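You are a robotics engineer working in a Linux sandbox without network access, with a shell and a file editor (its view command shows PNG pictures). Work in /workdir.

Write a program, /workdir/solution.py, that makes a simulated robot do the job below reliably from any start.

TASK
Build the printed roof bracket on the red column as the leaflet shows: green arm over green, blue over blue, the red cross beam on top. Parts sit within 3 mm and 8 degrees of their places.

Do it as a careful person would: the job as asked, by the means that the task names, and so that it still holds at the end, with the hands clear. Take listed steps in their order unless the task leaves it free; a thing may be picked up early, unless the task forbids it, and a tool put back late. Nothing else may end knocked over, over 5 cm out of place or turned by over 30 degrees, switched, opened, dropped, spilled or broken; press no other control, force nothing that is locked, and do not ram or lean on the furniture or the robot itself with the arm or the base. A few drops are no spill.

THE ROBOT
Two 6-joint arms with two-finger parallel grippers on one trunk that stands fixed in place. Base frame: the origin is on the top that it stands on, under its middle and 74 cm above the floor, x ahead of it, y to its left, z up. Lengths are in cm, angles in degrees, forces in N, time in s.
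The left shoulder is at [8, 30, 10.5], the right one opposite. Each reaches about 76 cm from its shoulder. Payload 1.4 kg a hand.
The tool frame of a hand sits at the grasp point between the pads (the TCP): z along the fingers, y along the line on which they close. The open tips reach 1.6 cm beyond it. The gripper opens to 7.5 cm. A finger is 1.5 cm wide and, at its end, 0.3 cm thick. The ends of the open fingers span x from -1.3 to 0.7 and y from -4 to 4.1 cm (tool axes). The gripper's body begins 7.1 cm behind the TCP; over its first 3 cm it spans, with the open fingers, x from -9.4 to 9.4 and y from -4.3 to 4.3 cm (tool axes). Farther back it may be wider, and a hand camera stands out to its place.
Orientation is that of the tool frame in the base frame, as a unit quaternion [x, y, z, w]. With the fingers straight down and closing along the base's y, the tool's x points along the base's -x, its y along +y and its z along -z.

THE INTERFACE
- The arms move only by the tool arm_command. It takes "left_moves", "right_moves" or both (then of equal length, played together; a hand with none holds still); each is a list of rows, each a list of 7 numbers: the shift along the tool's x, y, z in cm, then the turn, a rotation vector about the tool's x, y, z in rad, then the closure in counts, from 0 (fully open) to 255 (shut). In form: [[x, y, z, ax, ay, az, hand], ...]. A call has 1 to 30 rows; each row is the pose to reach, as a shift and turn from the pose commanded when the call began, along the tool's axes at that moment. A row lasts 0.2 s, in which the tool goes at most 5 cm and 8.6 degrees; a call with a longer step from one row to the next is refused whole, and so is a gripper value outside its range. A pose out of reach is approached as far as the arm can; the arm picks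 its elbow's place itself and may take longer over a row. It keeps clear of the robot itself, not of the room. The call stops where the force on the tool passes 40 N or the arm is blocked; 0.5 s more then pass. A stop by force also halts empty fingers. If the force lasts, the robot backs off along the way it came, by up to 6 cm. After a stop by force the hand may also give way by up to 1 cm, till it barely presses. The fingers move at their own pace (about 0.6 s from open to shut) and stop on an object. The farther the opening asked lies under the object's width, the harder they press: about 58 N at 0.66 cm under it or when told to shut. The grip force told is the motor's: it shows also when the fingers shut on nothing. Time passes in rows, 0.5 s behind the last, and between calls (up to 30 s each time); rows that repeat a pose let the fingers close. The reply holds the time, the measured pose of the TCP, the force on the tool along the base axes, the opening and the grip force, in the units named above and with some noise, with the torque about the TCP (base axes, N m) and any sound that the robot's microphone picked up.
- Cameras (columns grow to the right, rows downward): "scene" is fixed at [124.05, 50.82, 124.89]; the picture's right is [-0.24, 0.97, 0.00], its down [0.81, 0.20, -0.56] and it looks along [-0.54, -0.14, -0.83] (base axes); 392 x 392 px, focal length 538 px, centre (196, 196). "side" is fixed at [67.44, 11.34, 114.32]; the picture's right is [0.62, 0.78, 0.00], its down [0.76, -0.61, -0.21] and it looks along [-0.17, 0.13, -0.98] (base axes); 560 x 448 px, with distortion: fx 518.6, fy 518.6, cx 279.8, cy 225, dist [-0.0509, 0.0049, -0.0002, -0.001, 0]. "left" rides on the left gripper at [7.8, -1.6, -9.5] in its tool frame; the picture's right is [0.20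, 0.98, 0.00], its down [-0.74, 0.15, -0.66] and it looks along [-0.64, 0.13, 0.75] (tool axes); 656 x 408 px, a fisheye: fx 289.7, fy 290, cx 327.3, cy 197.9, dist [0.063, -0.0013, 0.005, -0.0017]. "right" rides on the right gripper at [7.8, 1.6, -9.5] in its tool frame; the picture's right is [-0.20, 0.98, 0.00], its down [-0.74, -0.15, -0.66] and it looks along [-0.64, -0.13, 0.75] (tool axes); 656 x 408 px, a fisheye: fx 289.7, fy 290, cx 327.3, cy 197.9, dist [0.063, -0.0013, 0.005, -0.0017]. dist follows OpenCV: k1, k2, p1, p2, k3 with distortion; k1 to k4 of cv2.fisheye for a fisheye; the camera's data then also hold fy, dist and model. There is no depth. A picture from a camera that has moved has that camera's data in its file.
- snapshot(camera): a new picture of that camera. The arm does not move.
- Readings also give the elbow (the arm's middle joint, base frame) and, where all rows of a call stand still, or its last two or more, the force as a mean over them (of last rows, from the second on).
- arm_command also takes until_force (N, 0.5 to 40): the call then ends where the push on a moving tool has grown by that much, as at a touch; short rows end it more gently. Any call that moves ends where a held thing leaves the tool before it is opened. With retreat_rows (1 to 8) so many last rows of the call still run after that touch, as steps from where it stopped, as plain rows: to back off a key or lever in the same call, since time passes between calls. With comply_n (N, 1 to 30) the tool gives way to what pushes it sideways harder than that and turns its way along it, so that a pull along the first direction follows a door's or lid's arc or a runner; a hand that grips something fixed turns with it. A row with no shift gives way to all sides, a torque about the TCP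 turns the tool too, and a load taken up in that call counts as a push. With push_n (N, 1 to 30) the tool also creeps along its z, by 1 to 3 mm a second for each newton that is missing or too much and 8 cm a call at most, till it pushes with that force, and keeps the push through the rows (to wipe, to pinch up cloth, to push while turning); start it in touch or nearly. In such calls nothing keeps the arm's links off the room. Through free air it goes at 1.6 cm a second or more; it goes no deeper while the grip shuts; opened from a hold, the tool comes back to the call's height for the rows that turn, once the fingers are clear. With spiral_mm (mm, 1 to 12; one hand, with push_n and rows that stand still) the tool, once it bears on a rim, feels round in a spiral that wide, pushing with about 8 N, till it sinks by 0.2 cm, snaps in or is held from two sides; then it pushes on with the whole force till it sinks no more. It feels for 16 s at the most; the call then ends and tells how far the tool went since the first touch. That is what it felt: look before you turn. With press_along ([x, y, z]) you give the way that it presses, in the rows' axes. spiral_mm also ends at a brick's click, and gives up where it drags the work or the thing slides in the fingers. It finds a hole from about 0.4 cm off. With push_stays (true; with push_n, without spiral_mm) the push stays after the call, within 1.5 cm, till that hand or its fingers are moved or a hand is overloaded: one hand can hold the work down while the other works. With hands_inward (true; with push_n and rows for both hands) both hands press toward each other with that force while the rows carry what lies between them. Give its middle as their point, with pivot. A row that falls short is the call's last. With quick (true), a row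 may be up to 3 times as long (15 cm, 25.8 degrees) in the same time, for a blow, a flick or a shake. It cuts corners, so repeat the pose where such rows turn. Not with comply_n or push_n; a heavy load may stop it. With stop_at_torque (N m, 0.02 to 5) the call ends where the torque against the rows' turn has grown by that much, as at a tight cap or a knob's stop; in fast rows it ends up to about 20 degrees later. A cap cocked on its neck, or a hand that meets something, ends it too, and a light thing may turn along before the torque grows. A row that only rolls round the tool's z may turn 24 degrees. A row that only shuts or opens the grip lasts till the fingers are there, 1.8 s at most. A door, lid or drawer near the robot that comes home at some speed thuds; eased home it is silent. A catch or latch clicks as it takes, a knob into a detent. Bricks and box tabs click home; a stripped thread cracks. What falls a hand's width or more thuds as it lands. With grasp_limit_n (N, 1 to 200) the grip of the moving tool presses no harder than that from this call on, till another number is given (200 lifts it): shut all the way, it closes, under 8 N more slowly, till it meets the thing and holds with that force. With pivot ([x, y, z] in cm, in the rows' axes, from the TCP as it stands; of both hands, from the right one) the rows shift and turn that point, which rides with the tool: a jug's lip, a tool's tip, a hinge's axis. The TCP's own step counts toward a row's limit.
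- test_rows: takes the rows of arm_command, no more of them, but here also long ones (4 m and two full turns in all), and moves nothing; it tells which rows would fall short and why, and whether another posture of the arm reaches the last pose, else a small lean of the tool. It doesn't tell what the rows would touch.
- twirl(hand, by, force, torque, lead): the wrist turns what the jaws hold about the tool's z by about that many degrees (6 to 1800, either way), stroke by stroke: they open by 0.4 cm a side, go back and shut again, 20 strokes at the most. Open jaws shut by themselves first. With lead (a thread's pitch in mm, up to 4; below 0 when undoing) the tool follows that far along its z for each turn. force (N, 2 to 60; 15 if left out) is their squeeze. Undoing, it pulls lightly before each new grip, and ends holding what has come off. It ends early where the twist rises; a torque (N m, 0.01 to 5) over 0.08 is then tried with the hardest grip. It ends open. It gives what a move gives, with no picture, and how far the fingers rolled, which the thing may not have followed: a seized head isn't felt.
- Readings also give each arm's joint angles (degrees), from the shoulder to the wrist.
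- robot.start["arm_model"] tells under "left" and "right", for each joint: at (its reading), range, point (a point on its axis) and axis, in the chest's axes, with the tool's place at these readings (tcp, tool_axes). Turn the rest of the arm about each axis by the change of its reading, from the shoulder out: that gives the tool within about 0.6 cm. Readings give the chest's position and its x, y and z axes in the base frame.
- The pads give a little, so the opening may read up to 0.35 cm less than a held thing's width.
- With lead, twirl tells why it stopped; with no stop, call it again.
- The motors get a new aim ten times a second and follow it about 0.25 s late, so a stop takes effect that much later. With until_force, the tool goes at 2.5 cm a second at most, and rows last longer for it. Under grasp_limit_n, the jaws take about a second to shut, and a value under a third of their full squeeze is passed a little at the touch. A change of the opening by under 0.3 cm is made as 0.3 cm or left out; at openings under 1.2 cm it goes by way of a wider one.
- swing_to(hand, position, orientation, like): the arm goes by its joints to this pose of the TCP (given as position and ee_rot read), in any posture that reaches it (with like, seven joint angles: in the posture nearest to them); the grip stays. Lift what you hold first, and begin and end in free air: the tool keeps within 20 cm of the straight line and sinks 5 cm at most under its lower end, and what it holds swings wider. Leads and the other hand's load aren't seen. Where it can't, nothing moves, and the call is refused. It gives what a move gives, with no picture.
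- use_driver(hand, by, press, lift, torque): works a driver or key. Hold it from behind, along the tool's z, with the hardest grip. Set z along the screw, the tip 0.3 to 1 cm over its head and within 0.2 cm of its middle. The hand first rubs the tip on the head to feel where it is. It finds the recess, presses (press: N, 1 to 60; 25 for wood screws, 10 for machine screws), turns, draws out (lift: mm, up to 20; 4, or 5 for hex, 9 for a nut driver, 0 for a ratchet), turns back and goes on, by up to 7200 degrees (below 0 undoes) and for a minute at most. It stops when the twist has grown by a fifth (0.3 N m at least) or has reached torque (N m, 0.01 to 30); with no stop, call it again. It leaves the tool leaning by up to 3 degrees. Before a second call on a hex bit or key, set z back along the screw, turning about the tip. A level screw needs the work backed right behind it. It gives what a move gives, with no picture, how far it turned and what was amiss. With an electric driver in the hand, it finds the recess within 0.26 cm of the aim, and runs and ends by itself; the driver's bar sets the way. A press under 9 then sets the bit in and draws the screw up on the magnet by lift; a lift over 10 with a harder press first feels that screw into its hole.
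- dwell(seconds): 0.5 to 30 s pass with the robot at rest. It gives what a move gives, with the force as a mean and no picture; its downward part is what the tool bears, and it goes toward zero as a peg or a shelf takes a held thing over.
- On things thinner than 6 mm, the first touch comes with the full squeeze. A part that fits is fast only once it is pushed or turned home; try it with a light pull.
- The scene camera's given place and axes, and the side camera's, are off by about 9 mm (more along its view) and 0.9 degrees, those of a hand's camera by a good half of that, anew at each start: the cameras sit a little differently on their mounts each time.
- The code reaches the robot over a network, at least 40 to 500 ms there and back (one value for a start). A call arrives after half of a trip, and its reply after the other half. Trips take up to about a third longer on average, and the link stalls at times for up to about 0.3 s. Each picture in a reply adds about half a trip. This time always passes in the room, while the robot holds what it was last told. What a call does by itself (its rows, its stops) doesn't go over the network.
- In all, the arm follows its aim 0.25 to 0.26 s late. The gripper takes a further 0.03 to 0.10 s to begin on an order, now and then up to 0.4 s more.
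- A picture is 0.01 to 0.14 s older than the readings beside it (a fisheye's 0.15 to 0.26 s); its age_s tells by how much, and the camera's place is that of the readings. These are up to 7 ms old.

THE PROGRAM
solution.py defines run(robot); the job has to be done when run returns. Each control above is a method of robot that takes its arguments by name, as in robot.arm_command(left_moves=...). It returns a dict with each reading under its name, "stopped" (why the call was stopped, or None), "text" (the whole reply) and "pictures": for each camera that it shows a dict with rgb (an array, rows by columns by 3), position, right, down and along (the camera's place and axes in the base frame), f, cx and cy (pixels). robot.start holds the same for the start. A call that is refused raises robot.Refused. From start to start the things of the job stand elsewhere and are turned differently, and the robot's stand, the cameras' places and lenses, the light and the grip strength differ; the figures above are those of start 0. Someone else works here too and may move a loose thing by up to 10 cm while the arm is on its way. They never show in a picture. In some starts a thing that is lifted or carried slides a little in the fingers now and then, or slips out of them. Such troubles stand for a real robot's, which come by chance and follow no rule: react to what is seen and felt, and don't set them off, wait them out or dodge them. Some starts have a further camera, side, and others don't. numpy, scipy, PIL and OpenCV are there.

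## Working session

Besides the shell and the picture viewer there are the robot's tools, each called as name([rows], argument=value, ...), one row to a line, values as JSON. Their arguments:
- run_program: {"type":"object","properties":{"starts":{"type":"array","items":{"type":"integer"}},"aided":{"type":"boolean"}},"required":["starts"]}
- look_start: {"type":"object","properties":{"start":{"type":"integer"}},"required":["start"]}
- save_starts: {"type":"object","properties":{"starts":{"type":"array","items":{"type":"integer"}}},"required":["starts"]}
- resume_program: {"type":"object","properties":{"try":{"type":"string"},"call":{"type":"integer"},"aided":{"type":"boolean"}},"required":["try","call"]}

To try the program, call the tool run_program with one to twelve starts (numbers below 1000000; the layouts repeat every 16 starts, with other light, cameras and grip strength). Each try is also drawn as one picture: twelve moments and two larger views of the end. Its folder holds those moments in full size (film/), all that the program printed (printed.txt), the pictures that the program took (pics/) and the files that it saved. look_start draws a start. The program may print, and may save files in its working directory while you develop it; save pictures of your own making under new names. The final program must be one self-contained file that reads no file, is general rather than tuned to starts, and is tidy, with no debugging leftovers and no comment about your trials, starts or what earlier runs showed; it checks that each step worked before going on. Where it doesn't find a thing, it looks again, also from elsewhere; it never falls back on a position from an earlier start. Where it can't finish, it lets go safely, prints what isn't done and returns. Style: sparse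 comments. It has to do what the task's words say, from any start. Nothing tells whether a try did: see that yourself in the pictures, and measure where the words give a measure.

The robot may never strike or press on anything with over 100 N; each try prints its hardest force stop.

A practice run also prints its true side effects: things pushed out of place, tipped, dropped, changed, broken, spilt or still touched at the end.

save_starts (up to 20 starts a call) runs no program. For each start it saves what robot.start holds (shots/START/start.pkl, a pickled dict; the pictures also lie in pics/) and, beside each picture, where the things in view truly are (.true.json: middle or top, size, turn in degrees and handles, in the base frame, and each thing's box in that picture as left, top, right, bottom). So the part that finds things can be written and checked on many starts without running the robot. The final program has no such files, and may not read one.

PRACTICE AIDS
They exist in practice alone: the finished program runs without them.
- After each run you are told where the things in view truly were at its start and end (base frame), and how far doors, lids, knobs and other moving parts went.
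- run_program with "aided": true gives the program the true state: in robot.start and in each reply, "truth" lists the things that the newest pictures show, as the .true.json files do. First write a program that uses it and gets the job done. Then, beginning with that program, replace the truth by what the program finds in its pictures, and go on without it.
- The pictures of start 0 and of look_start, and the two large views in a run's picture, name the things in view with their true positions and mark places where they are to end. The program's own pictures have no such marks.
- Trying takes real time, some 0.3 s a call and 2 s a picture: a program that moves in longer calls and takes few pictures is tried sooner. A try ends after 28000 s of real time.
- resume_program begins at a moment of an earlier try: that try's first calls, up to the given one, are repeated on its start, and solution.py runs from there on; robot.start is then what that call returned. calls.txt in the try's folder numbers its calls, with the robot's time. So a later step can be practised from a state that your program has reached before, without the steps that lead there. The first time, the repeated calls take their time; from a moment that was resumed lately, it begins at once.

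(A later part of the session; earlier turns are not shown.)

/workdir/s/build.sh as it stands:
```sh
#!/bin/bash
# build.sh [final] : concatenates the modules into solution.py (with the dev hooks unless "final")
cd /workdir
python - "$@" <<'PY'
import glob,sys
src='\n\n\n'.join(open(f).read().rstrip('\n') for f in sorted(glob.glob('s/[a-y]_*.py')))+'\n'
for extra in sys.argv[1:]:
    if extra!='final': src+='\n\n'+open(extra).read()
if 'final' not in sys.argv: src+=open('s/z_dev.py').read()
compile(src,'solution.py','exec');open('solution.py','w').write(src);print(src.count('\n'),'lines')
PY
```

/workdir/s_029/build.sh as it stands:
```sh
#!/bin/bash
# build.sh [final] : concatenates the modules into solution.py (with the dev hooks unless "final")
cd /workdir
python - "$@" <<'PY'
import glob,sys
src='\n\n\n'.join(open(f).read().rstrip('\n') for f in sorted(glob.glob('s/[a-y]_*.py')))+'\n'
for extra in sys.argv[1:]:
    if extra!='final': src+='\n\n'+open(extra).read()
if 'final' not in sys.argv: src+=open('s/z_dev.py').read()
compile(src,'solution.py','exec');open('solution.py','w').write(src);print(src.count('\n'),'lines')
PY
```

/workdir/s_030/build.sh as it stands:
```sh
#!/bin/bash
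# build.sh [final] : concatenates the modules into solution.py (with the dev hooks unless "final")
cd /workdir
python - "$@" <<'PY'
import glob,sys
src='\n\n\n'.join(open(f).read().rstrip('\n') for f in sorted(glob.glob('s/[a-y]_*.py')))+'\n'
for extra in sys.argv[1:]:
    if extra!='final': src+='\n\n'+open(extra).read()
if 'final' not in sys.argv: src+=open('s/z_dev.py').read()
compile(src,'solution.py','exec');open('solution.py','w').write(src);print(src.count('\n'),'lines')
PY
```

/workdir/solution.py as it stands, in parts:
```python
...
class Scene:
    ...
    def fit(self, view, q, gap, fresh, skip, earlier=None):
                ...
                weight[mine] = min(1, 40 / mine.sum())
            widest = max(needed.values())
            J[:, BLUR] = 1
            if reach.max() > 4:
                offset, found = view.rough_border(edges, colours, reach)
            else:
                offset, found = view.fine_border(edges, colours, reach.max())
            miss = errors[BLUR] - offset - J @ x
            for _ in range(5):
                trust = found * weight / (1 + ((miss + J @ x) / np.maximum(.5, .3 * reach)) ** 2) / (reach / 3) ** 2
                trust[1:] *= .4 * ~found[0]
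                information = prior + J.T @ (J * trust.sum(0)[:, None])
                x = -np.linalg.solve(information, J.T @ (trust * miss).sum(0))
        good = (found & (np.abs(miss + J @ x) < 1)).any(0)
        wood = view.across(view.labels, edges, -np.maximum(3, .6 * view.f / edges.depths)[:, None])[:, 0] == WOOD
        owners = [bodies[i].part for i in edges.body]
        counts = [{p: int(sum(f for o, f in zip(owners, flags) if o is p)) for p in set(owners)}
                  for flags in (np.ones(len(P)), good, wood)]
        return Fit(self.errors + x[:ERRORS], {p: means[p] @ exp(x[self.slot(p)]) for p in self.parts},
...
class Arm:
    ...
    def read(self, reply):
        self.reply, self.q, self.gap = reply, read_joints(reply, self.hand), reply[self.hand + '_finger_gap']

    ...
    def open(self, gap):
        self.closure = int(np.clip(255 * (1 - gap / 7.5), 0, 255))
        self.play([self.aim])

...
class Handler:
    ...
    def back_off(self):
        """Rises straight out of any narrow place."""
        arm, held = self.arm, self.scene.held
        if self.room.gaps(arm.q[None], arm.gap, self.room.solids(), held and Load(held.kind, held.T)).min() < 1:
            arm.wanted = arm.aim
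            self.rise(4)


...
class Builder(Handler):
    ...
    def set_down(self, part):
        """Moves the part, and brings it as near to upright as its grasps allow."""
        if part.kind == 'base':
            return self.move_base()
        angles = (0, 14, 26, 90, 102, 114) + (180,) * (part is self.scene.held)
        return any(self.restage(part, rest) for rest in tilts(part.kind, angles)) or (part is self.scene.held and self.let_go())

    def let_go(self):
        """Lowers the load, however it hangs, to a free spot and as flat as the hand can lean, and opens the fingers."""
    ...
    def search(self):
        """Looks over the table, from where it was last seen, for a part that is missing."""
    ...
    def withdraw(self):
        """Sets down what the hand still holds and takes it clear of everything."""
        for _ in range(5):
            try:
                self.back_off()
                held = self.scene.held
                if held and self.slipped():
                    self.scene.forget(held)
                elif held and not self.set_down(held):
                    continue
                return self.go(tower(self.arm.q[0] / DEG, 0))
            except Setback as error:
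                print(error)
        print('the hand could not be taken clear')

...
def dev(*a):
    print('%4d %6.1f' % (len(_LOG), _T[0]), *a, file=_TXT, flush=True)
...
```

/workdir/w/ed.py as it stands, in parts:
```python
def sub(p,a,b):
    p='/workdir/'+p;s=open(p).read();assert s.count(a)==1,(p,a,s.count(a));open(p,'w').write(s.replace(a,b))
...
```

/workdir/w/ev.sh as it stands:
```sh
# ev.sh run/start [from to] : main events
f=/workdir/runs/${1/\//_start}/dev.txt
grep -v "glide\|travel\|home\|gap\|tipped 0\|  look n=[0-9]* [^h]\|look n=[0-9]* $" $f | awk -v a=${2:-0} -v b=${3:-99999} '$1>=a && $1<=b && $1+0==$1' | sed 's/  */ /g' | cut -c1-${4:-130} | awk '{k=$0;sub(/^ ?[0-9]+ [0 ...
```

```bash
cd /workdir/w && for x in "105 no.place 30 12" "109 held.otherwise 16 14" "106 cap.does 22 25"; do set -- $x; n=$(grep -m1 "$2" ../runs/030_start$1/dev.txt | awk '{print $1}'); echo == $1; bash ev.sh 030/$1 $((n-$3)) $((n+$4)) 135 | tail -18; done
```

```text
== 105
 133 263.1 SWEEP arc 27 slope 0 block [81.25 38.19 0.01] r 75.7 [-8.01 8.81 0. ] [-9. 58. 48. 34. 25. 24.]
 136 268.7 look n=15 held 0.99/187 [-1.4 0.4 -0.5 0.3 0.2 0.0]
 142 283.7 look n=15 held 0.96/185 [-1.5 0.4 -0.5 0.3 0.2 0.1]
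 142 283.7 SWEPT True (0.8076923076923077, 26) [73.59 46.27 0.01] r 69.5
 143 283.7 look n=15 held 0.97/186 [-1.5 0.5 -0.5 0.2 0.2 0.1]
 143 283.7 SWEEP arc 27 slope 0 block [73.56 46.24 0.01] r 69.5 [-10.02 6.44 0. ] [-6. 49. 64. 32. 33. 35.]
 146 288.4 look n=15 held 0.96/185 [-1.5 0.5 -0.4 0.3 0.2 0.1]
 152 303.8 look n=15 held 0.99/184 [-1.5 0.5 -0.4 0.3 0.2 0.1]
 152 303.8 SWEPT True (0.8, 35) [63.97 52.76 0.01] r 62.3
 153 303.8 look n=15 held 0.99/184 [-1.5 0.5 -0.4 0.2 0.2 0.1]
 153 303.8 SWEEP arc 0 slope 10 block [63.93 52.73 0.01] r 62.2 [-11.9 -1.57 0. ] [ 18. 37. 84. 14. -15. -5.]
 156 309.2 look n=15 held 0.95/185 [-1.5 0.5 -0.4 0.2 0.2 0.1]
 162 326.6 SWEPT True (0.9782608695652174, 46) [52.5 50.64 -0. ] r 50.9
 162 326.6 SETBACK no place to set the cross beam down
 162 326.6 PUT [62.5 44.44 -0.03] tilt 0
 163 326.6 look n=15 held 0.94/182 [-1.4 0.5 -0.5 0.2 0.2 0.1]
 166 334.8 look n=15 held 0.96/186 [-1.4 0.5 -0.5 0.2 0.3 0.2]
 173 345.7 PICK 0.8 block [52.47 50.71 -0.01] grasp [ 0.21 -0. 2.43] lean -15 [ 14. 55. 50. 72. 15. -101.]
== 109
 138 334.4 SETBACK the block does not show where it was
 138 334.4 PICK 0.8 block [ 55.6 -64.5 -0.01] grasp [ 0.74 -0. 1.96] lean 37 [-36. 56. 49. 33. -1. 4.]
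 152 361.9 PUT [12.98 5.78 0. ] tilt 0
 153 361.9 look n=15 held 0.98/57 [-5.7 -0.4 2.4 -0.1 59.0 0.5]
 153 361.9 SETBACK the block is held otherwise than thought
 153 361.9 PUT [ 37.17 -17.44 1.5 ] tilt 90
 154 361.9 look n=15 held 1.00/58 [-5.6 -0.4 2.3 -0.1 59.0 0.6]
 157 371.2 look n=15 held 0.96/56 [-5.5 -0.4 2.2 -0.2 58.8 0.8]
 164 384.7 EXPECT block True (0.9090909090909091, 66) [-0.08 -1.16 0. ]
 164 384.7 PICK 0.8 block [ 37.12 -17.57 1.5 ] grasp [0.56 0. 1.68] lean 45 [ 4. 12. 120. 37. 42. 80.]
== 106
 65 131.1 PUT [ 48.63 -33.21 7.21] tilt 0
 66 131.1 look n=15 held 1.00/158 [0.3 -0.2 -0.4 0.1 0.3 -0.0]
 70 145.2 look n=15 held 0.96/157 [0.4 -0.2 -0.4 0.1 0.3 -0.0]
 74 151.4 look n=15 held 0.99/154 [0.3 -0.2 -0.4 0.1 0.3 0.0]
 84 169.3 WIGGLE cap [1.9 -0.3 5.3 0.0 0.0 0.0]
 84 169.3 SETBACK the cap does not go in
 85 171.4 PUT [ 48.53 -33.2 7.21] tilt 0
 86 171.4 look n=15 held 0.97/144 [0.4 -0.2 -0.4 0.2 0.3 -0.0]
 89 173.5 look n=15 held 0.99/154 [0.3 -0.2 -0.4 0.2 0.4 0.0]
 93 179.4 look n=15 held 0.96/153 [0.3 -0.3 -0.3 0.2 0.5 0.0]
 102 192.1 PLACED 0 cap [-0.3 -0.2 0.3 -0.1 -0.2 -0.1] goal [0.0 0.0 0.0 0.0 0.0 0.0] (0.9295774647887324, 142)
 102 192.1 PICK short green arm [ 30.44 -41.04 0. ] grasp [ 5.57 -0. 2.12] lean 15 [-22. -11. 138. 40. -6. -13.]
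```

```bash
cd /workdir/w && cat > e1.py <<'E'
from ed import *
sub(G,"""        for _ in range(5):
            try:
                self.back_off()""","""        for attempt in range(5):
            try:
                self.back_off()""")
sub(G,"elif held and not self.set_down(held):\n                    continue","elif held and not (self.set_down(held) if attempt < 2 else self.let_go()):\n                    continue")
E
python e1.py && cd .. && s/build.sh final && cp -r s s_031 && python - <<'E'
import ast,re,collections
src=open('/workdir/solution.py').read();t=ast.parse(src)
words=collections.Counter(re.findall(r'[A-Za-z_]\w*',src))
names=[n.name for n in ast.walk(t) if isinstance(n,(ast.FunctionDef,ast.ClassDef))]+[x.id for n in t.body if isinstance(n,ast.Assign) for tt in n.targets for x in ast.walk(tt) if isinstance(x,ast.Name)]
print('unused',[n for n in names if words[n]<2])
for f in ast.walk(t):
    if isinstance(f,ast.FunctionDef):
        st={n.id for n in ast.walk(f) if isinstance(n,ast.Name) and isinstance(n.ctx,ast.Store)}|{a.arg for a in f.args.args}
        ld={n.id for n in ast.walk(f) if isinstance(n,ast.Name) and isinstance(n.ctx,ast.Load)}
        u=st-ld-{'_','self'}
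        if u: print(f.name,u)
print([w for w in ('truth','open(','pickle','imwrite','dev(','time.','TODO') if re.search(r'(?<![.\w])'+re.escape(w),src)])
E
grep -n "#" solution.py | grep -v -- "-----" | cut -c1-170; grep -n "[^.]open(\|print(" solution.py | cut -c1-120; sed -n 178,326p s/b_vision.py | grep -n "def \|\"\"\"" | cut -c1-150
```

```text
2541 lines
unused ['run']
__init__ {'stats'}
['open(']
268:# The leaflet's steps: what goes where on the base, how deep it sinks in, and which earlier places bear or centre it.
280:# The leaflet leans back from its lower edge, which runs along its x.
285:# A finger by its sections in the tool frame: z, front x, back x, inner y, outer y in front, outer y behind.
393:        # Seen at a grazing angle, a part's face mirrors its surroundings and may pass for them.
644:# Errors of the arm and its camera, estimated together with the poses of the parts.
1126:# The arm as balls (x, y, z, radius) in the frames of its links, and one finger.
1403:    # The part can't tip sideways if the flat is close above it on both sides of its middle.
1635:            # A load hides the middle of the picture.
1743:        # Taken far from its middle, a part would swing down in a lighter grip.
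1903:# Sweeps with a stick: the radius of the stroke and the stick's slope, and how far its end passes the middle of the part.
1981:            # With its notch below, it shows only by its ends whether it has slid lengthwise.
2345:            # The stack has some play, and goes along as the part is drawn to the leaflet's measure.
1485:    def open(self, gap):
2435:            print(f'the {held.kind} slipped out of the fingers')
2497:                print(error)
2516:                print(error)
2517:        print('the hand could not be taken clear')
2523:            print('not built in:', ', '.join(undone))
2525:            print('not seated well:', ', '.join(askew))
2527:            print('the bracket stands')
2533:        print('nothing is built: no parts are to be seen')
2539:        print('giving up:', error)
1:    """A picture laid out on a level plane, in which upright parts are found by their outlines."""
3:    def __init__(self, view, camera, bodies, centre, reach):
13:    def covered(self, where):
14:        """What of the given cells lies behind things that are known already."""
19:    def shadow(self, shape, T, centre, half):
28:    def match(self, kind, blob):
29:        """The pose of a part of this kind that best covers the blob, its score, and whether it shows whole."""
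40:        def cut(layer):
64:    def find(self, region):
65:        """Parts that the known things don't account for."""
91:    """The patches of one colour in a picture that the known things don't account for."""
93:    def __init__(self, view, camera, bodies, colour):
111:    def near(self, point, radius):
112:        """The blob that lies nearest to the point, and any others within the radius."""
116:    def mismatch(self, points, blobs):
117:        """How far (cm) each set of points lies outside the colour, and falls short of covering the blobs."""
126:def likely_poses(kind, silhouettes, point, random):
127:    """The poses near the point, of whatever tilt, that best explain the silhouettes."""
```

```bash
cd /workdir && grep -n "stats" s/*.py | head -20 && cat s/build.sh && wc -l solution.py
```

```text
s/b_vision.py:249:                count, index, stats, _ = cv2.connectedComponentsWithStats(left.astype(np.uint8))
s/b_vision.py:250:                if count < 2 or stats[1:, 4].max() * CELL ** 2 < (4 if colour == YELLOW else 11):
s/b_vision.py:252:                blob = index == 1 + stats[1:, 4].argmax()
s/c_scene.py:397:        _, index, stats, _ = cv2.connectedComponentsWithStats(inner.astype(np.uint8))
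#!/bin/bash
# build.sh [final] : concatenates the modules into solution.py (with the dev hooks unless "final")
cd /workdir
python - "$@" <<'PY'
import glob,sys
src='\n\n\n'.join(open(f).read().rstrip('\n') for f in sorted(glob.glob('s/[a-y]_*.py')))+'\n'
for extra in sys.argv[1:]:
    if extra!='final': src+='\n\n'+open(extra).read()
if 'final' not in sys.argv: src+=open('s/z_dev.py').read()
compile(src,'solution.py','exec');open('solution.py','w').write(src);print(src.count('\n'),'lines')
PY
2541 solution.py
```

```bash
cd /workdir && sed -n 388,408p s/c_scene.py && sed -i 's/        _, index, stats, _ = cv2.connectedComponentsWithStats(inner.astype(np.uint8))/        index = cv2.connectedComponents(inner.astype(np.uint8))[1]/' s/c_scene.py && sed -n 395,400p s/c_scene.py && bash s/build.sh final && cp -r s s_032 && python -c "import solution" && python -m pyflakes solution.py; sed -n 1,60p solution.py
```

```text
    def __init__(self, scene, views):
        self.centre = FOOT[scene.hand][:2] + (15, 0)
        self.views = [(view, inv(scene.camera(q))) for view, q in views]
        wood = self.votes(0, lambda v: np.where(v.labels == WOOD, 1., -.6 * np.isin(v.labels, (GREY, OTHER))))
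        top = wood > .1
        for part in scene.parts:
            corners = self.cells(apply(part.T, part.shapes[0].corners))
            top |= grow(cv2.fillConvexPoly(np.zeros(top.shape, np.uint8), cv2.convexHull(corners), 1), 6)
        inner = ~grow(grow(~grow(top, 2), 2), 4)
        _, index, stats, _ = cv2.connectedComponentsWithStats(inner.astype(np.uint8))
        homes = [index[y, x] for p in scene.parts for x, y in self.cells(p.T[None, :3, 3]) if index[y, x]]
        self.room = cv2.distanceTransform(np.isin(index, homes).astype(np.uint8), cv2.DIST_L2, 5) * self.CELL

    def cells(self, points):
        return np.clip(np.round((points[..., :2] - self.centre) / self.CELL) + self.HALF, 0, 2 * self.HALF).astype(np.int32)

    def lookup(self, layer, points):
        cells = self.cells(points)
        return layer[cells[..., 1], cells[..., 0]]

    def votes(self, z, opinion):
            top |= grow(cv2.fillConvexPoly(np.zeros(top.shape, np.uint8), cv2.convexHull(corners), 1), 6)
        inner = ~grow(grow(~grow(top, 2), 2), 4)
        index = cv2.connectedComponents(inner.astype(np.uint8))[1]
        homes = [index[y, x] for p in scene.parts for x, y in self.cells(p.T[None, :3, 3]) if index[y, x]]
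        self.room = cv2.distanceTransform(np.isin(index, homes).astype(np.uint8), cv2.DIST_L2, 5) * self.CELL

2541 lines
"""Builds the printed roof bracket on the column with one arm and its hand camera.

Lengths are in cm, angles in radians, poses are 4 x 4 matrices. The table top is z = 0.
"""
import itertools
from collections import Counter, namedtuple

import cv2
import numpy as np
from scipy.sparse.csgraph import dijkstra
from scipy.spatial import ConvexHull
from scipy.spatial.transform import Rotation

DEG = np.pi / 180
X, Y, Z = 0, 1, 2
norm = np.linalg.norm


class Setback(Exception):
    """A step didn't work out and has to be planned anew."""


class Lost(Setback):
    """A part doesn't show where it was."""

    def __init__(self, part):
        super().__init__(f'the {part.kind} does not show where it was')
        self.part = part


class Jammed(Setback):
    """A part doesn't sink into its place."""


class Awkward(Setback):
    def __init__(self, part):
        super().__init__(f'the {part.kind} cannot be put there as it is held')


class Stuck(Exception):
    """The job can't be finished."""


# ---------------------------------------------------------------- poses

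def shift(x=0., y=0., z=0.):
    T = np.tile(np.eye(4), np.broadcast(x, y, z).shape + (1, 1))
    T[..., 0, 3], T[..., 1, 3], T[..., 2, 3] = x, y, z
    return T


def turn(axis, angle):
    T = np.tile(np.eye(4), np.shape(angle) + (1, 1))
    i, j = (axis + 1) % 3, (axis + 2) % 3
    T[..., i, i] = T[..., j, j] = np.cos(angle)
    T[..., j, i] = np.sin(angle)
    T[..., i, j] = -T[..., j, i]
    return T
python3.13: No module named pyflakes
```

run_program(starts=[112,113,114,115,116,117,118,119,120,121,122,123])

```text
start 112: the program ran to its end; ended at 1361 s after 761 calls; force stops 0; side effects: none; picture: runs/031_start112/film.png
truly, at the start (base frame, cm): column base middle [45.7, 35.3, 4.1], turned 47.0 degrees; cap block middle [27.4, -5.2, 1.5], turned -67.0 degrees; short green arm middle [42.2, 10.0, 1.6], turned 160.0 degrees; short blue arm middle [55.7, 22.5, 1.6], turned 134.0 degrees; bearing block middle [22.0, 7.1, 1.1], turned -74.0 degrees; bearing block middle [34.0, 7.7, 1.1], turned -26.0 degrees; bearing block middle [47.1, 21.4, 1.1], turned -22.0 degrees; bearing block middle [30.7, 33.3, 1.1], turned -31.0 degrees; long green arm middle [19.4, 22.6, 1.6], turned 25.0 degrees; long blue arm middle [32.1, 19.0, 1.6], turned 59.0 degrees; bearing block middle [57.2, 27.9, 1.1], turned -170.0 degrees; bearing block middle [33.8, 44.2, 1.1], turned 157.0 degrees; bearing block middle [74.4, 36.8, 1.1], turned 119.0 degrees; bearing block middle [71.3, 32.4, 1.1], turned 58.0 degrees; cross beam middle [61.1, 51.3, 1.0], turned 85.0 degrees; leaflet middle [27.0, 60.3, 13.3], turned 46.0 degrees
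truly, at the end (base frame, cm): column base middle [45.7, 35.3, 4.1], turned 47.0 degrees; cap block middle [45.7, 35.3, 8.7], turned 47.0 degrees; short green arm middle [45.7, 35.2, 10.6], turned -133.0 degrees; short blue arm middle [45.7, 35.3, 10.6], turned 137.0 degrees; bearing block middle [39.2, 41.2, 16.0], turned 137.0 degrees; bearing block middle [51.6, 41.6, 16.0], turned 47.0 degrees; bearing block middle [52.0, 29.2, 16.0], turned -43.0 degrees; bearing block middle [49.2, 32.0, 12.5], turned -43.0 degrees; long green arm middle [45.6, 35.2, 14.1], turned 47.0 degrees; long blue arm middle [45.6, 35.2, 14.1], turned -43.0 degrees; bearing block middle [39.6, 28.7, 16.0], turned -133.0 degrees; bearing block middle [42.2, 38.5, 12.5], turned 137.0 degrees; bearing block middle [42.4, 31.7, 12.5], turned -133.0 degrees; bearing block middle [48.9, 38.7, 12.5], turned 47.0 degrees; cross beam middle [45.7, 35.2, 17.2], turned 137.0 degrees; leaflet middle [27.0, 60.3, 13.3], turned 46.0 degrees
no room for the fingers at the block
the block does not show where it was
no room for the fingers at the block
the short blue arm does not go in
the short blue arm does not go in
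the bracket stands

start 113: the program ran to its end; ended at 1131 s after 724 calls; force stops 0; side effects: none; picture: runs/031_start113/film.png
truly, at the start (base frame, cm): column base middle [44.8, 28.0, 4.1], turned 48.0 degrees; cap block middle [21.2, -3.0, 1.5], turned 172.0 degrees; short green arm middle [36.7, 10.6, 1.6], turned -144.0 degrees; short blue arm middle [44.3, 5.4, 1.6], turned 24.0 degrees; bearing block middle [31.5, 0.6, 1.1], turned -105.0 degrees; bearing block middle [58.6, 10.9, 1.1], turned 137.0 degrees; bearing block middle [50.8, 2.0, 1.1], turned -176.0 degrees; bearing block middle [37.6, 41.2, 1.1], turned -94.0 degrees; long green arm middle [26.9, 14.7, 1.6], turned -132.0 degrees; long blue arm middle [25.9, 27.7, 1.6], turned 46.0 degrees; bearing block middle [57.5, 19.7, 1.1], turned 138.0 degrees; bearing block middle [63.6, 21.2, 1.1], turned -38.0 degrees; bearing block middle [50.3, 13.2, 1.1], turned 141.0 degrees; bearing block middle [75.0, 29.9, 1.1], turned -57.0 degrees; cross beam middle [61.5, 46.6, 1.0], turned 95.0 degrees; leaflet middle [27.1, 54.7, 13.3], turned 41.0 degrees
truly, at the end (base frame, cm): column base middle [44.8, 28.0, 4.1], turned 48.0 degrees; cap block middle [44.8, 28.0, 8.7], turned 138.0 degrees; short green arm middle [44.9, 28.0, 10.6], turned -132.0 degrees; short blue arm middle [44.9, 28.0, 10.6], turned -42.0 degrees; bearing block middle [50.7, 34.6, 16.0], turned -132.0 degrees; bearing block middle [51.4, 22.1, 16.0], turned 138.0 degrees; bearing block middle [39.0, 21.5, 16.0], turned -132.0 degrees; bearing block middle [48.1, 31.6, 12.5], turned -132.0 degrees; long green arm middle [44.9, 28.0, 14.1], turned 48.0 degrees; long blue arm middle [44.9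, 28.0, 14.1], turned -42.0 degrees; bearing block middle [41.7, 24.4, 12.5], turned 48.0 degrees; bearing block middle [38.4, 33.9, 16.0], turned -42.0 degrees; bearing block middle [41.3, 31.2, 12.5], turned 138.0 degrees; bearing block middle [48.4, 24.8, 12.5], turned -42.0 degrees; cross beam middle [44.8, 28.0, 17.2], turned 48.0 degrees; leaflet middle [27.1, 54.7, 13.3], turned 41.0 degrees
stopped in row 11 (left hand): the held thing left the tool; the commanded pose is now the measured one
the long green arm slipped out of the fingers
the bracket stands

start 114: the program ran to its end; ended at 1473 s after 766 calls; force stops 0; side effects: none; picture: runs/031_start114/film.png
truly, at the start (base frame, cm): column base middle [45.7, 33.9, 4.1], turned 45.0 degrees; cap block middle [17.4, 6.4, 1.5], turned 159.0 degrees; short green arm middle [35.1, 19.3, 1.6], turned 27.0 degrees; short blue arm middle [44.9, 12.8, 1.6], turned 22.0 degrees; bearing block middle [29.0, 6.8, 1.1], turned -37.0 degrees; bearing block middle [52.8, 22.3, 1.1], turned 56.0 degrees; bearing block middle [34.2, 3.3, 1.1], turned -78.0 degrees; bearing block middle [20.7, -2.8, 1.1], turned -121.0 degrees; long green arm middle [25.7, 29.1, 1.6], turned -128.0 degrees; long blue arm middle [29.7, 22.6, 1.6], turned 45.0 degrees; bearing block middle [65.2, 27.3, 1.1], turned -15.0 degrees; bearing block middle [80.3, 44.2, 1.1], turned -65.0 degrees; bearing block middle [73.2, 38.7, 1.1], turned 30.0 degrees; bearing block middle [74.6, 56.1, 1.1], turned 130.0 degrees; cross beam middle [59.9, 52.3, 1.0], turned 93.0 degrees; leaflet middle [28.1, 61.1, 13.3], turned 51.0 degrees
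truly, at the end (base frame, cm): column base middle [45.7, 33.9, 4.1], turned 45.0 degrees; cap block middle [45.7, 33.9, 8.7], turned -46.0 degrees; short green arm middle [45.7, 33.9, 10.6], turned 45.0 degrees; short blue arm middle [45.8, 33.9, 10.6], turned -45.0 degrees; bearing block middle [52.0, 40.2, 16.0], turned 45.0 degrees; bearing block middle [42.3, 30.6, 12.5], turned 45.0 degrees; bearing block middle [52.0, 27.7, 16.0], turned -45.0 degrees; bearing block middle [42.4, 37.3, 12.5], turned 134.0 degrees; long green arm middle [45.8, 34.0, 14.1], turned -135.0 degrees; long blue arm middle [45.8, 33.9, 14.1], turned -45.0 degrees; bearing block middle [49.1, 30.5, 12.5], turned -45.0 degrees; bearing block middle [39.6, 27.8, 16.0], turned 45.0 degrees; bearing block middle [49.1, 37.3, 12.5], turned 45.0 degrees; bearing block middle [39.6, 40.2, 16.0], turned 135.0 degrees; cross beam middle [45.8, 33.9, 17.2], turned 135.0 degrees; leaflet middle [28.1, 61.1, 13.3], turned 51.0 degrees
the cross beam does not show where it was
the long blue arm does not go in
the bracket stands

start 115: the program ran to its end; ended at 1003 s after 637 calls; force stops 0; side effects: none; picture: runs/031_start115/film.png
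truly, at the start (base frame, cm): column base middle [32.6, -34.5, 4.1], turned -47.0 degrees; cap block middle [-0.1, -12.4, 1.5], turned 157.0 degrees; short green arm middle [23.7, -0.2, 1.6], turned -146.0 degrees; short blue arm middle [18.1, -19.3, 1.6], turned -47.0 degrees; bearing block middle [24.1, -9.7, 1.1], turned -109.0 degrees; bearing block middle [18.6, -29.7, 1.1], turned -48.0 degrees; bearing block middle [21.1, -40.2, 1.1], turned 172.0 degrees; bearing block middle [24.9, -52.0, 1.1], turned -94.0 degrees; long green arm middle [36.1, -18.8, 1.6], turned -40.0 degrees; long blue arm middle [22.5, -17.3, 1.6], turned -44.0 degrees; bearing block middle [15.5, -35.1, 1.1], turned -132.0 degrees; bearing block middle [56.2, -70.0, 1.1], turned -151.0 degrees; bearing block middle [38.9, -60.8, 1.1], turned 108.0 degrees; bearing block middle [31.7, -55.2, 1.1], turned 79.0 degrees; cross beam middle [52.6, -47.3, 1.0], turned 9.0 degrees; leaflet middle [56.5, -10.9, 13.3], turned -43.0 degrees
truly, at the end (base frame, cm): column base middle [32.6, -34.5, 4.1], turned -47.0 degrees; cap block middle [32.7, -34.5, 8.7], turned -47.0 degrees; short green arm middle [32.7, -34.5, 10.6], turned -137.0 degrees; short blue arm middle [32.7, -34.5, 10.6], turned -46.0 degrees; bearing block middle [38.8, -40.9, 16.0], turned 133.0 degrees; bearing block middle [36.0, -37.9, 12.5], turned 134.0 degrees; bearing block middle [26.7, -28.2, 16.0], turned -47.0 degrees; bearing block middle [26.3, -40.5, 16.0], turned -136.0 degrees; long green arm middle [32.8, -34.5, 14.1], turned 43.0 degrees; long blue arm middle [32.8, -34.6, 14.1], turned -46.0 degrees; bearing block middle [29.2, -37.8, 12.5], turned -137.0 degrees; bearing block middle [36.2, -31.2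, 12.5], turned 43.0 degrees; bearing block middle [39.2, -28.4, 16.0], turned -137.0 degrees; bearing block middle [29.3, -31.0, 12.5], turned 134.0 degrees; cross beam middle [32.7, -34.5, 17.2], turned 43.0 degrees; leaflet middle [56.5, -10.9, 13.3], turned -43.0 degrees
right hand out of reach, approached as far as the arm can
the block does not go in
the bracket stands

start 116: the program ran to its end; ended at 1613 s after 841 calls; force stops 0; side effects: none; picture: runs/031_start116/film.png
truly, at the start (base frame, cm): column base middle [45.1, 35.8, 4.1], turned 43.0 degrees; cap block middle [25.7, 10.1, 1.5], turned 120.0 degrees; short green arm middle [56.0, 19.0, 1.6], turned -100.0 degrees; short blue arm middle [41.7, 18.6, 1.6], turned 15.0 degrees; bearing block middle [30.3, 3.8, 1.1], turned -95.0 degrees; bearing block middle [27.3, -5.3, 1.1], turned 106.0 degrees; bearing block middle [38.3, 27.2, 1.1], turned -38.0 degrees; bearing block middle [47.1, 10.9, 1.1], turned -141.0 degrees; long green arm middle [26.3, 35.8, 1.6], turned 53.0 degrees; long blue arm middle [25.7, 20.3, 1.6], turned 40.0 degrees; bearing block middle [75.3, 41.8, 1.1], turned -130.0 degrees; bearing block middle [56.1, 29.7, 1.1], turned -28.0 degrees; bearing block middle [68.3, 30.8, 1.1], turned -147.0 degrees; bearing block middle [75.3, 52.5, 1.1], turned 164.0 degrees; cross beam middle [60.7, 53.3, 1.0], turned 94.0 degrees; leaflet middle [27.7, 62.0, 13.3], turned 50.0 degrees
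truly, at the end (base frame, cm): column base middle [45.1, 35.8, 4.1], turned 43.0 degrees; cap block middle [45.1, 35.8, 8.7], turned -47.0 degrees; short green arm middle [45.1, 35.8, 10.6], turned -137.0 degrees; short blue arm middle [45.1, 35.8, 10.6], turned -47.0 degrees; bearing block middle [41.9, 39.3, 12.4], turned 133.0 degrees; bearing block middle [51.5, 42.0, 16.0], turned 43.0 degrees; bearing block middle [51.2, 29.5, 16.0], turned 133.0 degrees; bearing block middle [39.1, 42.3, 16.0], turned 133.0 degrees; long green arm middle [45.1, 36.0, 14.1], turned 43.0 degrees; long blue arm middle [45.1, 35.9, 14.1], turned -47.0 degrees; bearing block middle [48.5, 39.1, 12.5], turned 43.0 degrees; bearing block middle [48.4, 32.4, 12.5], turned -46.0 degrees; bearing block middle [38.7, 29.9, 16.0], turned -137.0 degrees; bearing block middle [41.6, 32.6, 12.5], turned 43.0 degrees; cross beam middle [45.1, 36.0, 17.2], turned 133.0 degrees; leaflet middle [27.7, 62.0, 13.3], turned 50.0 degrees
stopped in row 8 (left hand): the held thing left the tool; the commanded pose is now the measured one
the cross beam slipped out of the fingers
the cross beam cannot be put there as it is held
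no room for the fingers at the block
the block lies otherwise than thought
no room for the fingers at the short green arm
the bracket stands otherwise than thought
the bracket stands

start 117: the program ran to its end; ended at 1381 s after 764 calls; force stops 0; side effects: none; picture: runs/031_start117/film.png
truly, at the start (base frame, cm): column base middle [45.6, 34.1, 4.1], turned 46.0 degrees; cap block middle [26.8, 6.7, 1.5], turned 153.0 degrees; short green arm middle [21.0, 29.0, 1.6], turned -145.0 degrees; short blue arm middle [19.9, -2.7, 1.6], turned 20.0 degrees; bearing block middle [46.0, 14.6, 1.1], turned 81.0 degrees; bearing block middle [34.7, 38.4, 1.1], turned 43.0 degrees; bearing block middle [41.1, 20.2, 1.1], turned 59.0 degrees; bearing block middle [53.0, 22.3, 1.1], turned -65.0 degrees; long green arm middle [25.5, 26.0, 1.6], turned 48.0 degrees; long blue arm middle [27.4, 21.0, 1.6], turned 43.0 degrees; bearing block middle [43.1, 9.2, 1.1], turned 163.0 degrees; bearing block middle [80.6, 43.2, 1.1], turned 7.0 degrees; bearing block middle [76.0, 36.1, 1.1], turned -161.0 degrees; bearing block middle [72.4, 29.8, 1.1], turned 81.0 degrees; cross beam middle [59.4, 51.6, 1.0], turned 90.0 degrees; leaflet middle [27.5, 56.7, 13.3], turned 45.0 degrees
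truly, at the end (base frame, cm): column base middle [45.6, 34.1, 4.1], turned 46.0 degrees; cap block middle [45.6, 34.1, 8.7], turned -45.0 degrees; short green arm middle [45.6, 34.0, 10.6], turned -134.0 degrees; short blue arm middle [45.6, 34.0, 10.6], turned 136.0 degrees; bearing block middle [42.2, 37.4, 12.5], turned -44.0 degrees; bearing block middle [42.3, 30.6, 12.5], turned 46.0 degrees; bearing block middle [48.9, 37.4, 12.5], turned 46.0 degrees; bearing block middle [39.3, 40.0, 16.0], turned -44.0 degrees; long green arm middle [45.6, 33.9, 14.1], turned 46.0 degrees; long blue arm middle [45.6, 33.9, 14.1], turned -44.0 degrees; bearing block middle [51.9, 27.8, 16.0], turned -44.0 degrees; bearing block middle [39.5, 27.6, 16.0], turned 46.0 degrees; bearing block middle [49.0, 30.6, 12.5], turned -44.0 degrees; bearing block middle [51.7, 40.2, 16.0], turned 46.0 degrees; cross beam middle [45.6, 34.0, 17.2], turned 136.0 degrees; leaflet middle [27.5, 56.7, 13.3], turned 45.0 degrees
the block does not go in
the block does not go in
the bracket stands

start 118: the program ran to its end; ended at 970 s after 661 calls; force stops 0; side effects: none; picture: runs/031_start118/film.png
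truly, at the start (base frame, cm): column base middle [44.9, 39.4, 4.1], turned 23.0 degrees; cap block middle [18.8, -0.9, 1.5], turned 164.0 degrees; short green arm middle [33.1, 17.9, 1.6], turned 36.0 degrees; short blue arm middle [34.0, 10.4, 1.6], turned -142.0 degrees; bearing block middle [43.9, 12.4, 1.1], turned 46.0 degrees; bearing block middle [62.3, 22.1, 1.1], turned 17.0 degrees; bearing block middle [51.0, 19.9, 1.1], turned -152.0 degrees; bearing block middle [33.6, 31.6, 1.1], turned 60.0 degrees; long green arm middle [16.4, 24.0, 1.6], turned -145.0 degrees; long blue arm middle [26.8, 19.2, 1.6], turned 40.0 degrees; bearing block middle [63.4, 31.6, 1.1], turned 39.0 degrees; bearing block middle [64.0, 41.0, 1.1], turned 103.0 degrees; bearing block middle [70.9, 34.2, 1.1], turned 105.0 degrees; bearing block middle [54.5, 29.1, 1.1], turned 177.0 degrees; cross beam middle [71.9, 61.2, 1.0], turned 27.0 degrees; leaflet middle [26.5, 60.6, 13.3], turned 51.0 degrees
truly, at the end (base frame, cm): column base middle [44.9, 39.4, 4.1], turned 23.0 degrees; cap block middle [44.9, 39.3, 8.7], turned -66.0 degrees; short green arm middle [44.9, 39.3, 10.6], turned 24.0 degrees; short blue arm middle [44.9, 39.3, 10.6], turned -66.0 degrees; bearing block middle [49.2, 41.2, 12.5], turned 24.0 degrees; bearing block middle [36.9, 35.8, 16.0], turned 23.0 degrees; bearing block middle [41.4, 47.3, 16.0], turned -66.0 degrees; bearing block middle [53.0, 42.8, 16.0], turned 24.0 degrees; long green arm middle [44.9, 39.3, 14.1], turned -156.0 degrees; long blue arm middle [44.9, 39.3, 14.1], turned -67.0 degrees; bearing block middle [43.0, 43.7, 12.5], turned 114.0 degrees; bearing block middle [40.5, 37.4, 12.5], turned 24.0 degrees; bearing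 block middle [46.8, 34.9, 12.5], turned 114.0 degrees; bearing block middle [48.4, 31.2, 16.0], turned -66.0 degrees; cross beam middle [44.9, 39.2, 17.2], turned 24.0 degrees; leaflet middle [26.5, 60.6, 13.3], turned 51.0 degrees
the bracket stands

start 119: the program ran to its end; ended at 1124 s after 634 calls; force stops 0; side effects: none; picture: runs/031_start119/film.png
truly, at the start (base frame, cm): column base middle [48.7, 39.4, 4.1], turned 46.0 degrees; cap block middle [27.4, -3.7, 1.5], turned 159.0 degrees; short green arm middle [46.1, 5.8, 1.6], turned 31.0 degrees; short blue arm middle [38.9, 10.9, 1.6], turned 76.0 degrees; bearing block middle [54.7, 19.6, 1.1], turned -46.0 degrees; bearing block middle [28.1, 14.8, 1.1], turned 60.0 degrees; bearing block middle [33.4, 38.1, 1.1], turned -135.0 degrees; bearing block middle [32.2, 18.8, 1.1], turned -54.0 degrees; long green arm middle [25.8, 26.5, 1.6], turned 45.0 degrees; long blue arm middle [28.4, 23.4, 1.6], turned 43.0 degrees; bearing block middle [61.4, 21.7, 1.1], turned -55.0 degrees; bearing block middle [49.8, 17.7, 1.1], turned 44.0 degrees; bearing block middle [61.5, 30.9, 1.1], turned -153.0 degrees; bearing block middle [74.9, 36.1, 1.1], turned -6.0 degrees; cross beam middle [65.8, 56.3, 1.0], turned 21.0 degrees; leaflet middle [31.1, 62.5, 13.3], turned 45.0 degrees
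truly, at the end (base frame, cm): column base middle [41.4, 46.1, 4.1], turned 48.0 degrees; cap block middle [41.3, 46.2, 8.7], turned -42.0 degrees; short green arm middle [41.4, 46.2, 10.6], turned 48.0 degrees; short blue arm middle [41.4, 46.2, 10.6], turned 137.0 degrees; bearing block middle [48.0, 40.3, 16.0], turned -42.0 degrees; bearing block middle [44.6, 49.7, 12.5], turned 48.0 degrees; bearing block middle [38.2, 42.6, 12.5], turned -132.0 degrees; bearing block middle [37.9, 49.4, 12.5], turned 137.0 degrees; long green arm middle [41.5, 46.2, 14.1], turned 48.0 degrees; long blue arm middle [41.5, 46.2, 14.1], turned -42.0 degrees; bearing block middle [35.0, 52.1, 16.0], turned -42.0 degrees; bearing block middle [44.9, 43.0, 12.5], turned -43.0 degrees; bearing block middle [47.4, 52.7, 16.0], turned -132.0 degrees; bearing block middle [35.5, 39.7, 16.0], turned 48.0 degrees; cross beam middle [41.5, 46.2, 17.2], turned 48.0 degrees; leaflet middle [31.1, 62.5, 13.3], turned 45.0 degrees
the base does not show where it was
the bracket stands

start 120: the program ran to its end; ended at 1302 s after 745 calls; force stops 0; side effects: none; picture: runs/031_start120/film.png
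truly, at the start (base frame, cm): column base middle [45.3, 28.1, 4.1], turned 40.0 degrees; cap block middle [17.8, 0.7, 1.5], turned -75.0 degrees; short green arm middle [29.8, -8.1, 1.6], turned 120.0 degrees; short blue arm middle [40.5, 6.4, 1.6], turned 47.0 degrees; bearing block middle [30.8, 25.0, 1.1], turned 73.0 degrees; bearing block middle [34.4, -2.4, 1.1], turned 96.0 degrees; bearing block middle [44.8, 2.0, 1.1], turned 88.0 degrees; bearing block middle [34.7, 7.4, 1.1], turned -115.0 degrees; long green arm middle [16.4, 17.8, 1.6], turned 69.0 degrees; long blue arm middle [31.7, 14.2, 1.6], turned 45.0 degrees; bearing block middle [49.6, 13.2, 1.1], turned -144.0 degrees; bearing block middle [74.3, 36.3, 1.1], turned 124.0 degrees; bearing block middle [55.0, 11.2, 1.1], turned 31.0 degrees; bearing block middle [64.5, 23.8, 1.1], turned 97.0 degrees; cross beam middle [61.9, 49.9, 1.0], turned 48.0 degrees; leaflet middle [28.2, 52.8, 13.3], turned 47.0 degrees
truly, at the end (base frame, cm): column base middle [45.3, 28.1, 4.1], turned 40.0 degrees; cap block middle [45.3, 28.1, 8.7], turned 130.0 degrees; short green arm middle [45.3, 28.1, 10.6], turned -140.0 degrees; short blue arm middle [45.3, 28.1, 10.6], turned -50.0 degrees; bearing block middle [48.9, 31.2, 12.5], turned -140.0 degrees; bearing block middle [52.0, 33.8, 16.0], turned 40.0 degrees; bearing block middle [50.9, 21.3, 16.0], turned 130.0 degrees; bearing block middle [41.6, 25.0, 12.5], turned 40.0 degrees; long green arm middle [45.3, 28.1, 14.1], turned -140.0 degrees; long blue arm middle [45.2, 28.1, 14.1], turned -50.0 degrees; bearing block middle [39.6, 34.8, 16.0], turned 130.0 degrees; bearing block middle [42.2, 31.7, 12.5], turned 130.0 degrees; bearing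 block middle [38.5, 22.4, 16.0], turned 40.0 degrees; bearing block middle [48.3, 24.4, 12.5], turned -50.0 degrees; cross beam middle [45.2, 28.1, 17.2], turned 130.0 degrees; leaflet middle [28.2, 52.8, 13.3], turned 47.0 degrees
no room for the fingers at the block
stopped in row 10 (left hand): the held thing left the tool; the commanded pose is now the measured one
the cross beam slipped out of the fingers
the cross beam does not show where it was
the bracket stands

start 121: the program ran to its end; ended at 1134 s after 736 calls; force stops 0; side effects: none; picture: runs/031_start121/film.png
truly, at the start (base frame, cm): column base middle [48.1, 30.7, 4.1], turned 40.0 degrees; cap block middle [15.2, 6.0, 1.5], turned 108.0 degrees; short green arm middle [28.8, 31.0, 1.6], turned -130.0 degrees; short blue arm middle [16.2, 22.0, 1.6], turned -147.0 degrees; bearing block middle [50.5, 5.6, 1.1], turned -130.0 degrees; bearing block middle [26.7, -3.6, 1.1], turned -51.0 degrees; bearing block middle [43.9, -1.5, 1.1], turned -61.0 degrees; bearing block middle [37.4, -3.1, 1.1], turned -180.0 degrees; long green arm middle [25.8, 19.4, 1.6], turned 45.0 degrees; long blue arm middle [32.1, 9.8, 1.6], turned -171.0 degrees; bearing block middle [55.2, 19.6, 1.1], turned 9.0 degrees; bearing block middle [43.0, 15.8, 1.1], turned -132.0 degrees; bearing block middle [69.9, 25.9, 1.1], turned -162.0 degrees; bearing block middle [81.0, 38.5, 1.1], turned -174.0 degrees; cross beam middle [63.4, 50.3, 1.0], turned -28.0 degrees; leaflet middle [28.6, 54.3, 13.3], turned 50.0 degrees
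truly, at the end (base frame, cm): column base middle [48.1, 30.7, 4.1], turned 40.0 degrees; cap block middle [48.1, 30.7, 8.7], turned -50.0 degrees; short green arm middle [48.1, 30.7, 10.6], turned -140.0 degrees; short blue arm middle [48.1, 30.7, 10.6], turned 130.0 degrees; bearing block middle [41.5, 25.1, 16.0], turned -140.0 degrees; bearing block middle [54.9, 36.4, 16.0], turned 40.0 degrees; bearing block middle [53.8, 23.9, 16.0], turned -50.0 degrees; bearing block middle [42.6, 37.4, 16.0], turned 130.0 degrees; long green arm middle [48.2, 30.7, 14.1], turned 40.0 degrees; long blue arm middle [48.2, 30.7, 14.1], turned 130.0 degrees; bearing block middle [51.2, 27.1, 12.5], turned -50.0 degrees; bearing block middle [51.8, 33.8, 12.5], turned -140.0 degrees; bearing block middle [44.4, 27.6, 12.5], turned -140.0 degrees; bearing block middle [45.0, 34.4, 12.5], turned 130.0 degrees; cross beam middle [48.1, 30.7, 17.2], turned -50.0 degrees; leaflet middle [28.6, 54.3, 13.3], turned 50.0 degrees
the block does not go in
the bracket stands

start 122: the program ran to its end; ended at 861 s after 601 calls; force stops 0; side effects: none; picture: runs/031_start122/film.png
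truly, at the start (base frame, cm): column base middle [47.6, -33.8, 4.1], turned -142.0 degrees; cap block middle [2.0, -15.3, 1.5], turned 150.0 degrees; short green arm middle [29.3, -41.5, 1.6], turned -35.0 degrees; short blue arm middle [24.9, -31.7, 1.6], turned 35.0 degrees; bearing block middle [23.3, -46.5, 1.1], turned -150.0 degrees; bearing block middle [33.7, -37.8, 1.1], turned 4.0 degrees; bearing block middle [52.5, -48.8, 1.1], turned 173.0 degrees; bearing block middle [33.6, -59.6, 1.1], turned 34.0 degrees; long green arm middle [34.4, -13.4, 1.6], turned -36.0 degrees; long blue arm middle [18.1, -14.2, 1.6], turned -73.0 degrees; bearing block middle [15.1, -33.4, 1.1], turned 36.0 degrees; bearing block middle [41.2, -52.4, 1.1], turned 10.0 degrees; bearing block middle [33.0, -51.9, 1.1], turned 168.0 degrees; bearing block middle [43.4, -66.2, 1.1], turned -102.0 degrees; cross beam middle [66.2, -63.1, 1.0], turned 68.0 degrees
truly, at the end (base frame, cm): column base middle [47.6, -33.8, 4.1], turned -142.0 degrees; cap block middle [47.6, -33.8, 8.7], turned 39.0 degrees; short green arm middle [47.6, -33.8, 10.6], turned 38.0 degrees; short blue arm middle [47.6, -33.8, 10.6], turned -52.0 degrees; bearing block middle [50.6, -37.5, 12.5], turned 128.0 degrees; bearing block middle [44.7, -30.0, 12.5], turned -52.0 degrees; bearing block middle [43.8, -36.7, 12.5], turned -142.0 degrees; bearing block middle [51.3, -30.8, 12.5], turned 38.0 degrees; long green arm middle [47.7, -33.7, 14.1], turned 38.0 degrees; long blue arm middle [47.6, -33.7, 14.1], turned 128.0 degrees; bearing block middle [40.8, -39.1, 16.0], turned 38.0 degrees; bearing block middle [42.2, -26.8, 16.0], turned -52.0 degrees; bearing block middle [54.6, -28.3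, 16.0], turned -142.0 degrees; bearing block middle [53.0, -40.6, 16.0], turned -52.0 degrees; cross beam middle [47.7, -33.8, 17.2], turned 128.0 degrees
right hand out of reach, approached as far as the arm can
right hand out of reach, approached as far as the arm can
the cross beam does not show where it was
the bracket stands

start 123: the program ran to its end; ended at 844 s after 538 calls; force stops 0; side effects: none; picture: runs/031_start123/film.png
truly, at the start (base frame, cm): column base middle [35.7, -30.5, 4.1], turned -38.0 degrees; cap block middle [15.6, -32.1, 1.5], turned 138.0 degrees; short green arm middle [42.7, -18.8, 1.6], turned -64.0 degrees; short blue arm middle [2.5, -17.8, 1.6], turned -141.0 degrees; bearing block middle [12.0, -15.4, 1.1], turned -142.0 degrees; bearing block middle [21.3, -40.6, 1.1], turned -120.0 degrees; bearing block middle [28.4, -39.5, 1.1], turned -43.0 degrees; bearing block middle [19.3, -20.0, 1.1], turned -79.0 degrees; long green arm middle [29.4, -5.7, 1.6], turned -41.0 degrees; long blue arm middle [22.6, -15.6, 1.6], turned -45.0 degrees; bearing block middle [30.7, -54.0, 1.1], turned 103.0 degrees; bearing block middle [42.6, -62.7, 1.1], turned 135.0 degrees; bearing block middle [25.2, -44.3, 1.1], turned 28.0 degrees; bearing block middle [47.1, -70.5, 1.1], turned -174.0 degrees; cross beam middle [51.6, -45.3, 1.0], turned 0.0 degrees; leaflet middle [49.0, -3.8, 13.3], turned -46.0 degrees
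truly, at the end (base frame, cm): column base middle [35.7, -30.5, 4.1], turned -38.0 degrees; cap block middle [35.7, -30.5, 8.7], turned 53.0 degrees; short green arm middle [35.7, -30.5, 10.6], turned 53.0 degrees; short blue arm middle [35.6, -30.5, 10.6], turned 143.0 degrees; bearing block middle [42.6, -35.8, 16.0], turned 143.0 degrees; bearing block middle [28.6, -25.1, 16.0], turned 143.0 degrees; bearing block middle [39.4, -33.4, 12.5], turned -38.0 degrees; bearing block middle [32.7, -34.3, 12.5], turned -128.0 degrees; long green arm middle [35.6, -30.5, 14.1], turned 52.0 degrees; long blue arm middle [35.6, -30.5, 14.1], turned -38.0 degrees; bearing block middle [38.6, -26.7, 12.5], turned -127.0 degrees; bearing block middle [31.8, -27.6, 12.5], turned 142.0 degrees; bearing block middle [41.0, -23.5, 16.0], turned 53.0 degrees; bearing block middle [30.3, -37.5, 16.0], turned -128.0 degrees; cross beam middle [35.6, -30.5, 17.2], turned 52.0 degrees; leaflet middle [49.0, -3.8, 13.3], turned -46.0 degrees
right hand out of reach, approached as far as the arm can
the bracket stands
```

```bash
cd /workdir && ls runs/031_start116 && cat w/endst.py | head -60
```

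```text
calls.txt
film
film.png
pics
printed.txt
solution.py
import glob,re,sys,numpy as np
for d in sorted(sum([glob.glob('/workdir/runs/%s_*'%a) for a in sys.argv[1:]],[])):
    try: L=open(d+'/dev.txt').read().splitlines()
    except OSError: continue
    def get(tag): return {int(l.split()[3]):np.array(re.search(r'\[(.*?)\]',l).group(1).split(),float) for l in L if ' %s '%tag in l}
    E,P=get('END'),get('PLACED')
    if len(E)<14: continue
    print(d[-11:],'max %.1f'%max(np.linalg.norm(e[:3]) for e in E.values()),'yaw cap %4.1f S %4.1f %4.1f L %4.1f %4.1f X %4.1f'%tuple(E[i][5] for i in (0,1,2,7,8,13)),'tang %4.1f'%np.mean([E[i][1] for i in (9,10,11,12)]),'centre',E[13][:2],'| placed tang %4.1f max %.1f'%(np.mean([P[i][1] for i in (9,10,11,12)]),max(np.linalg.norm(P[i][:3]) for i in (9,10,11,12))))
```

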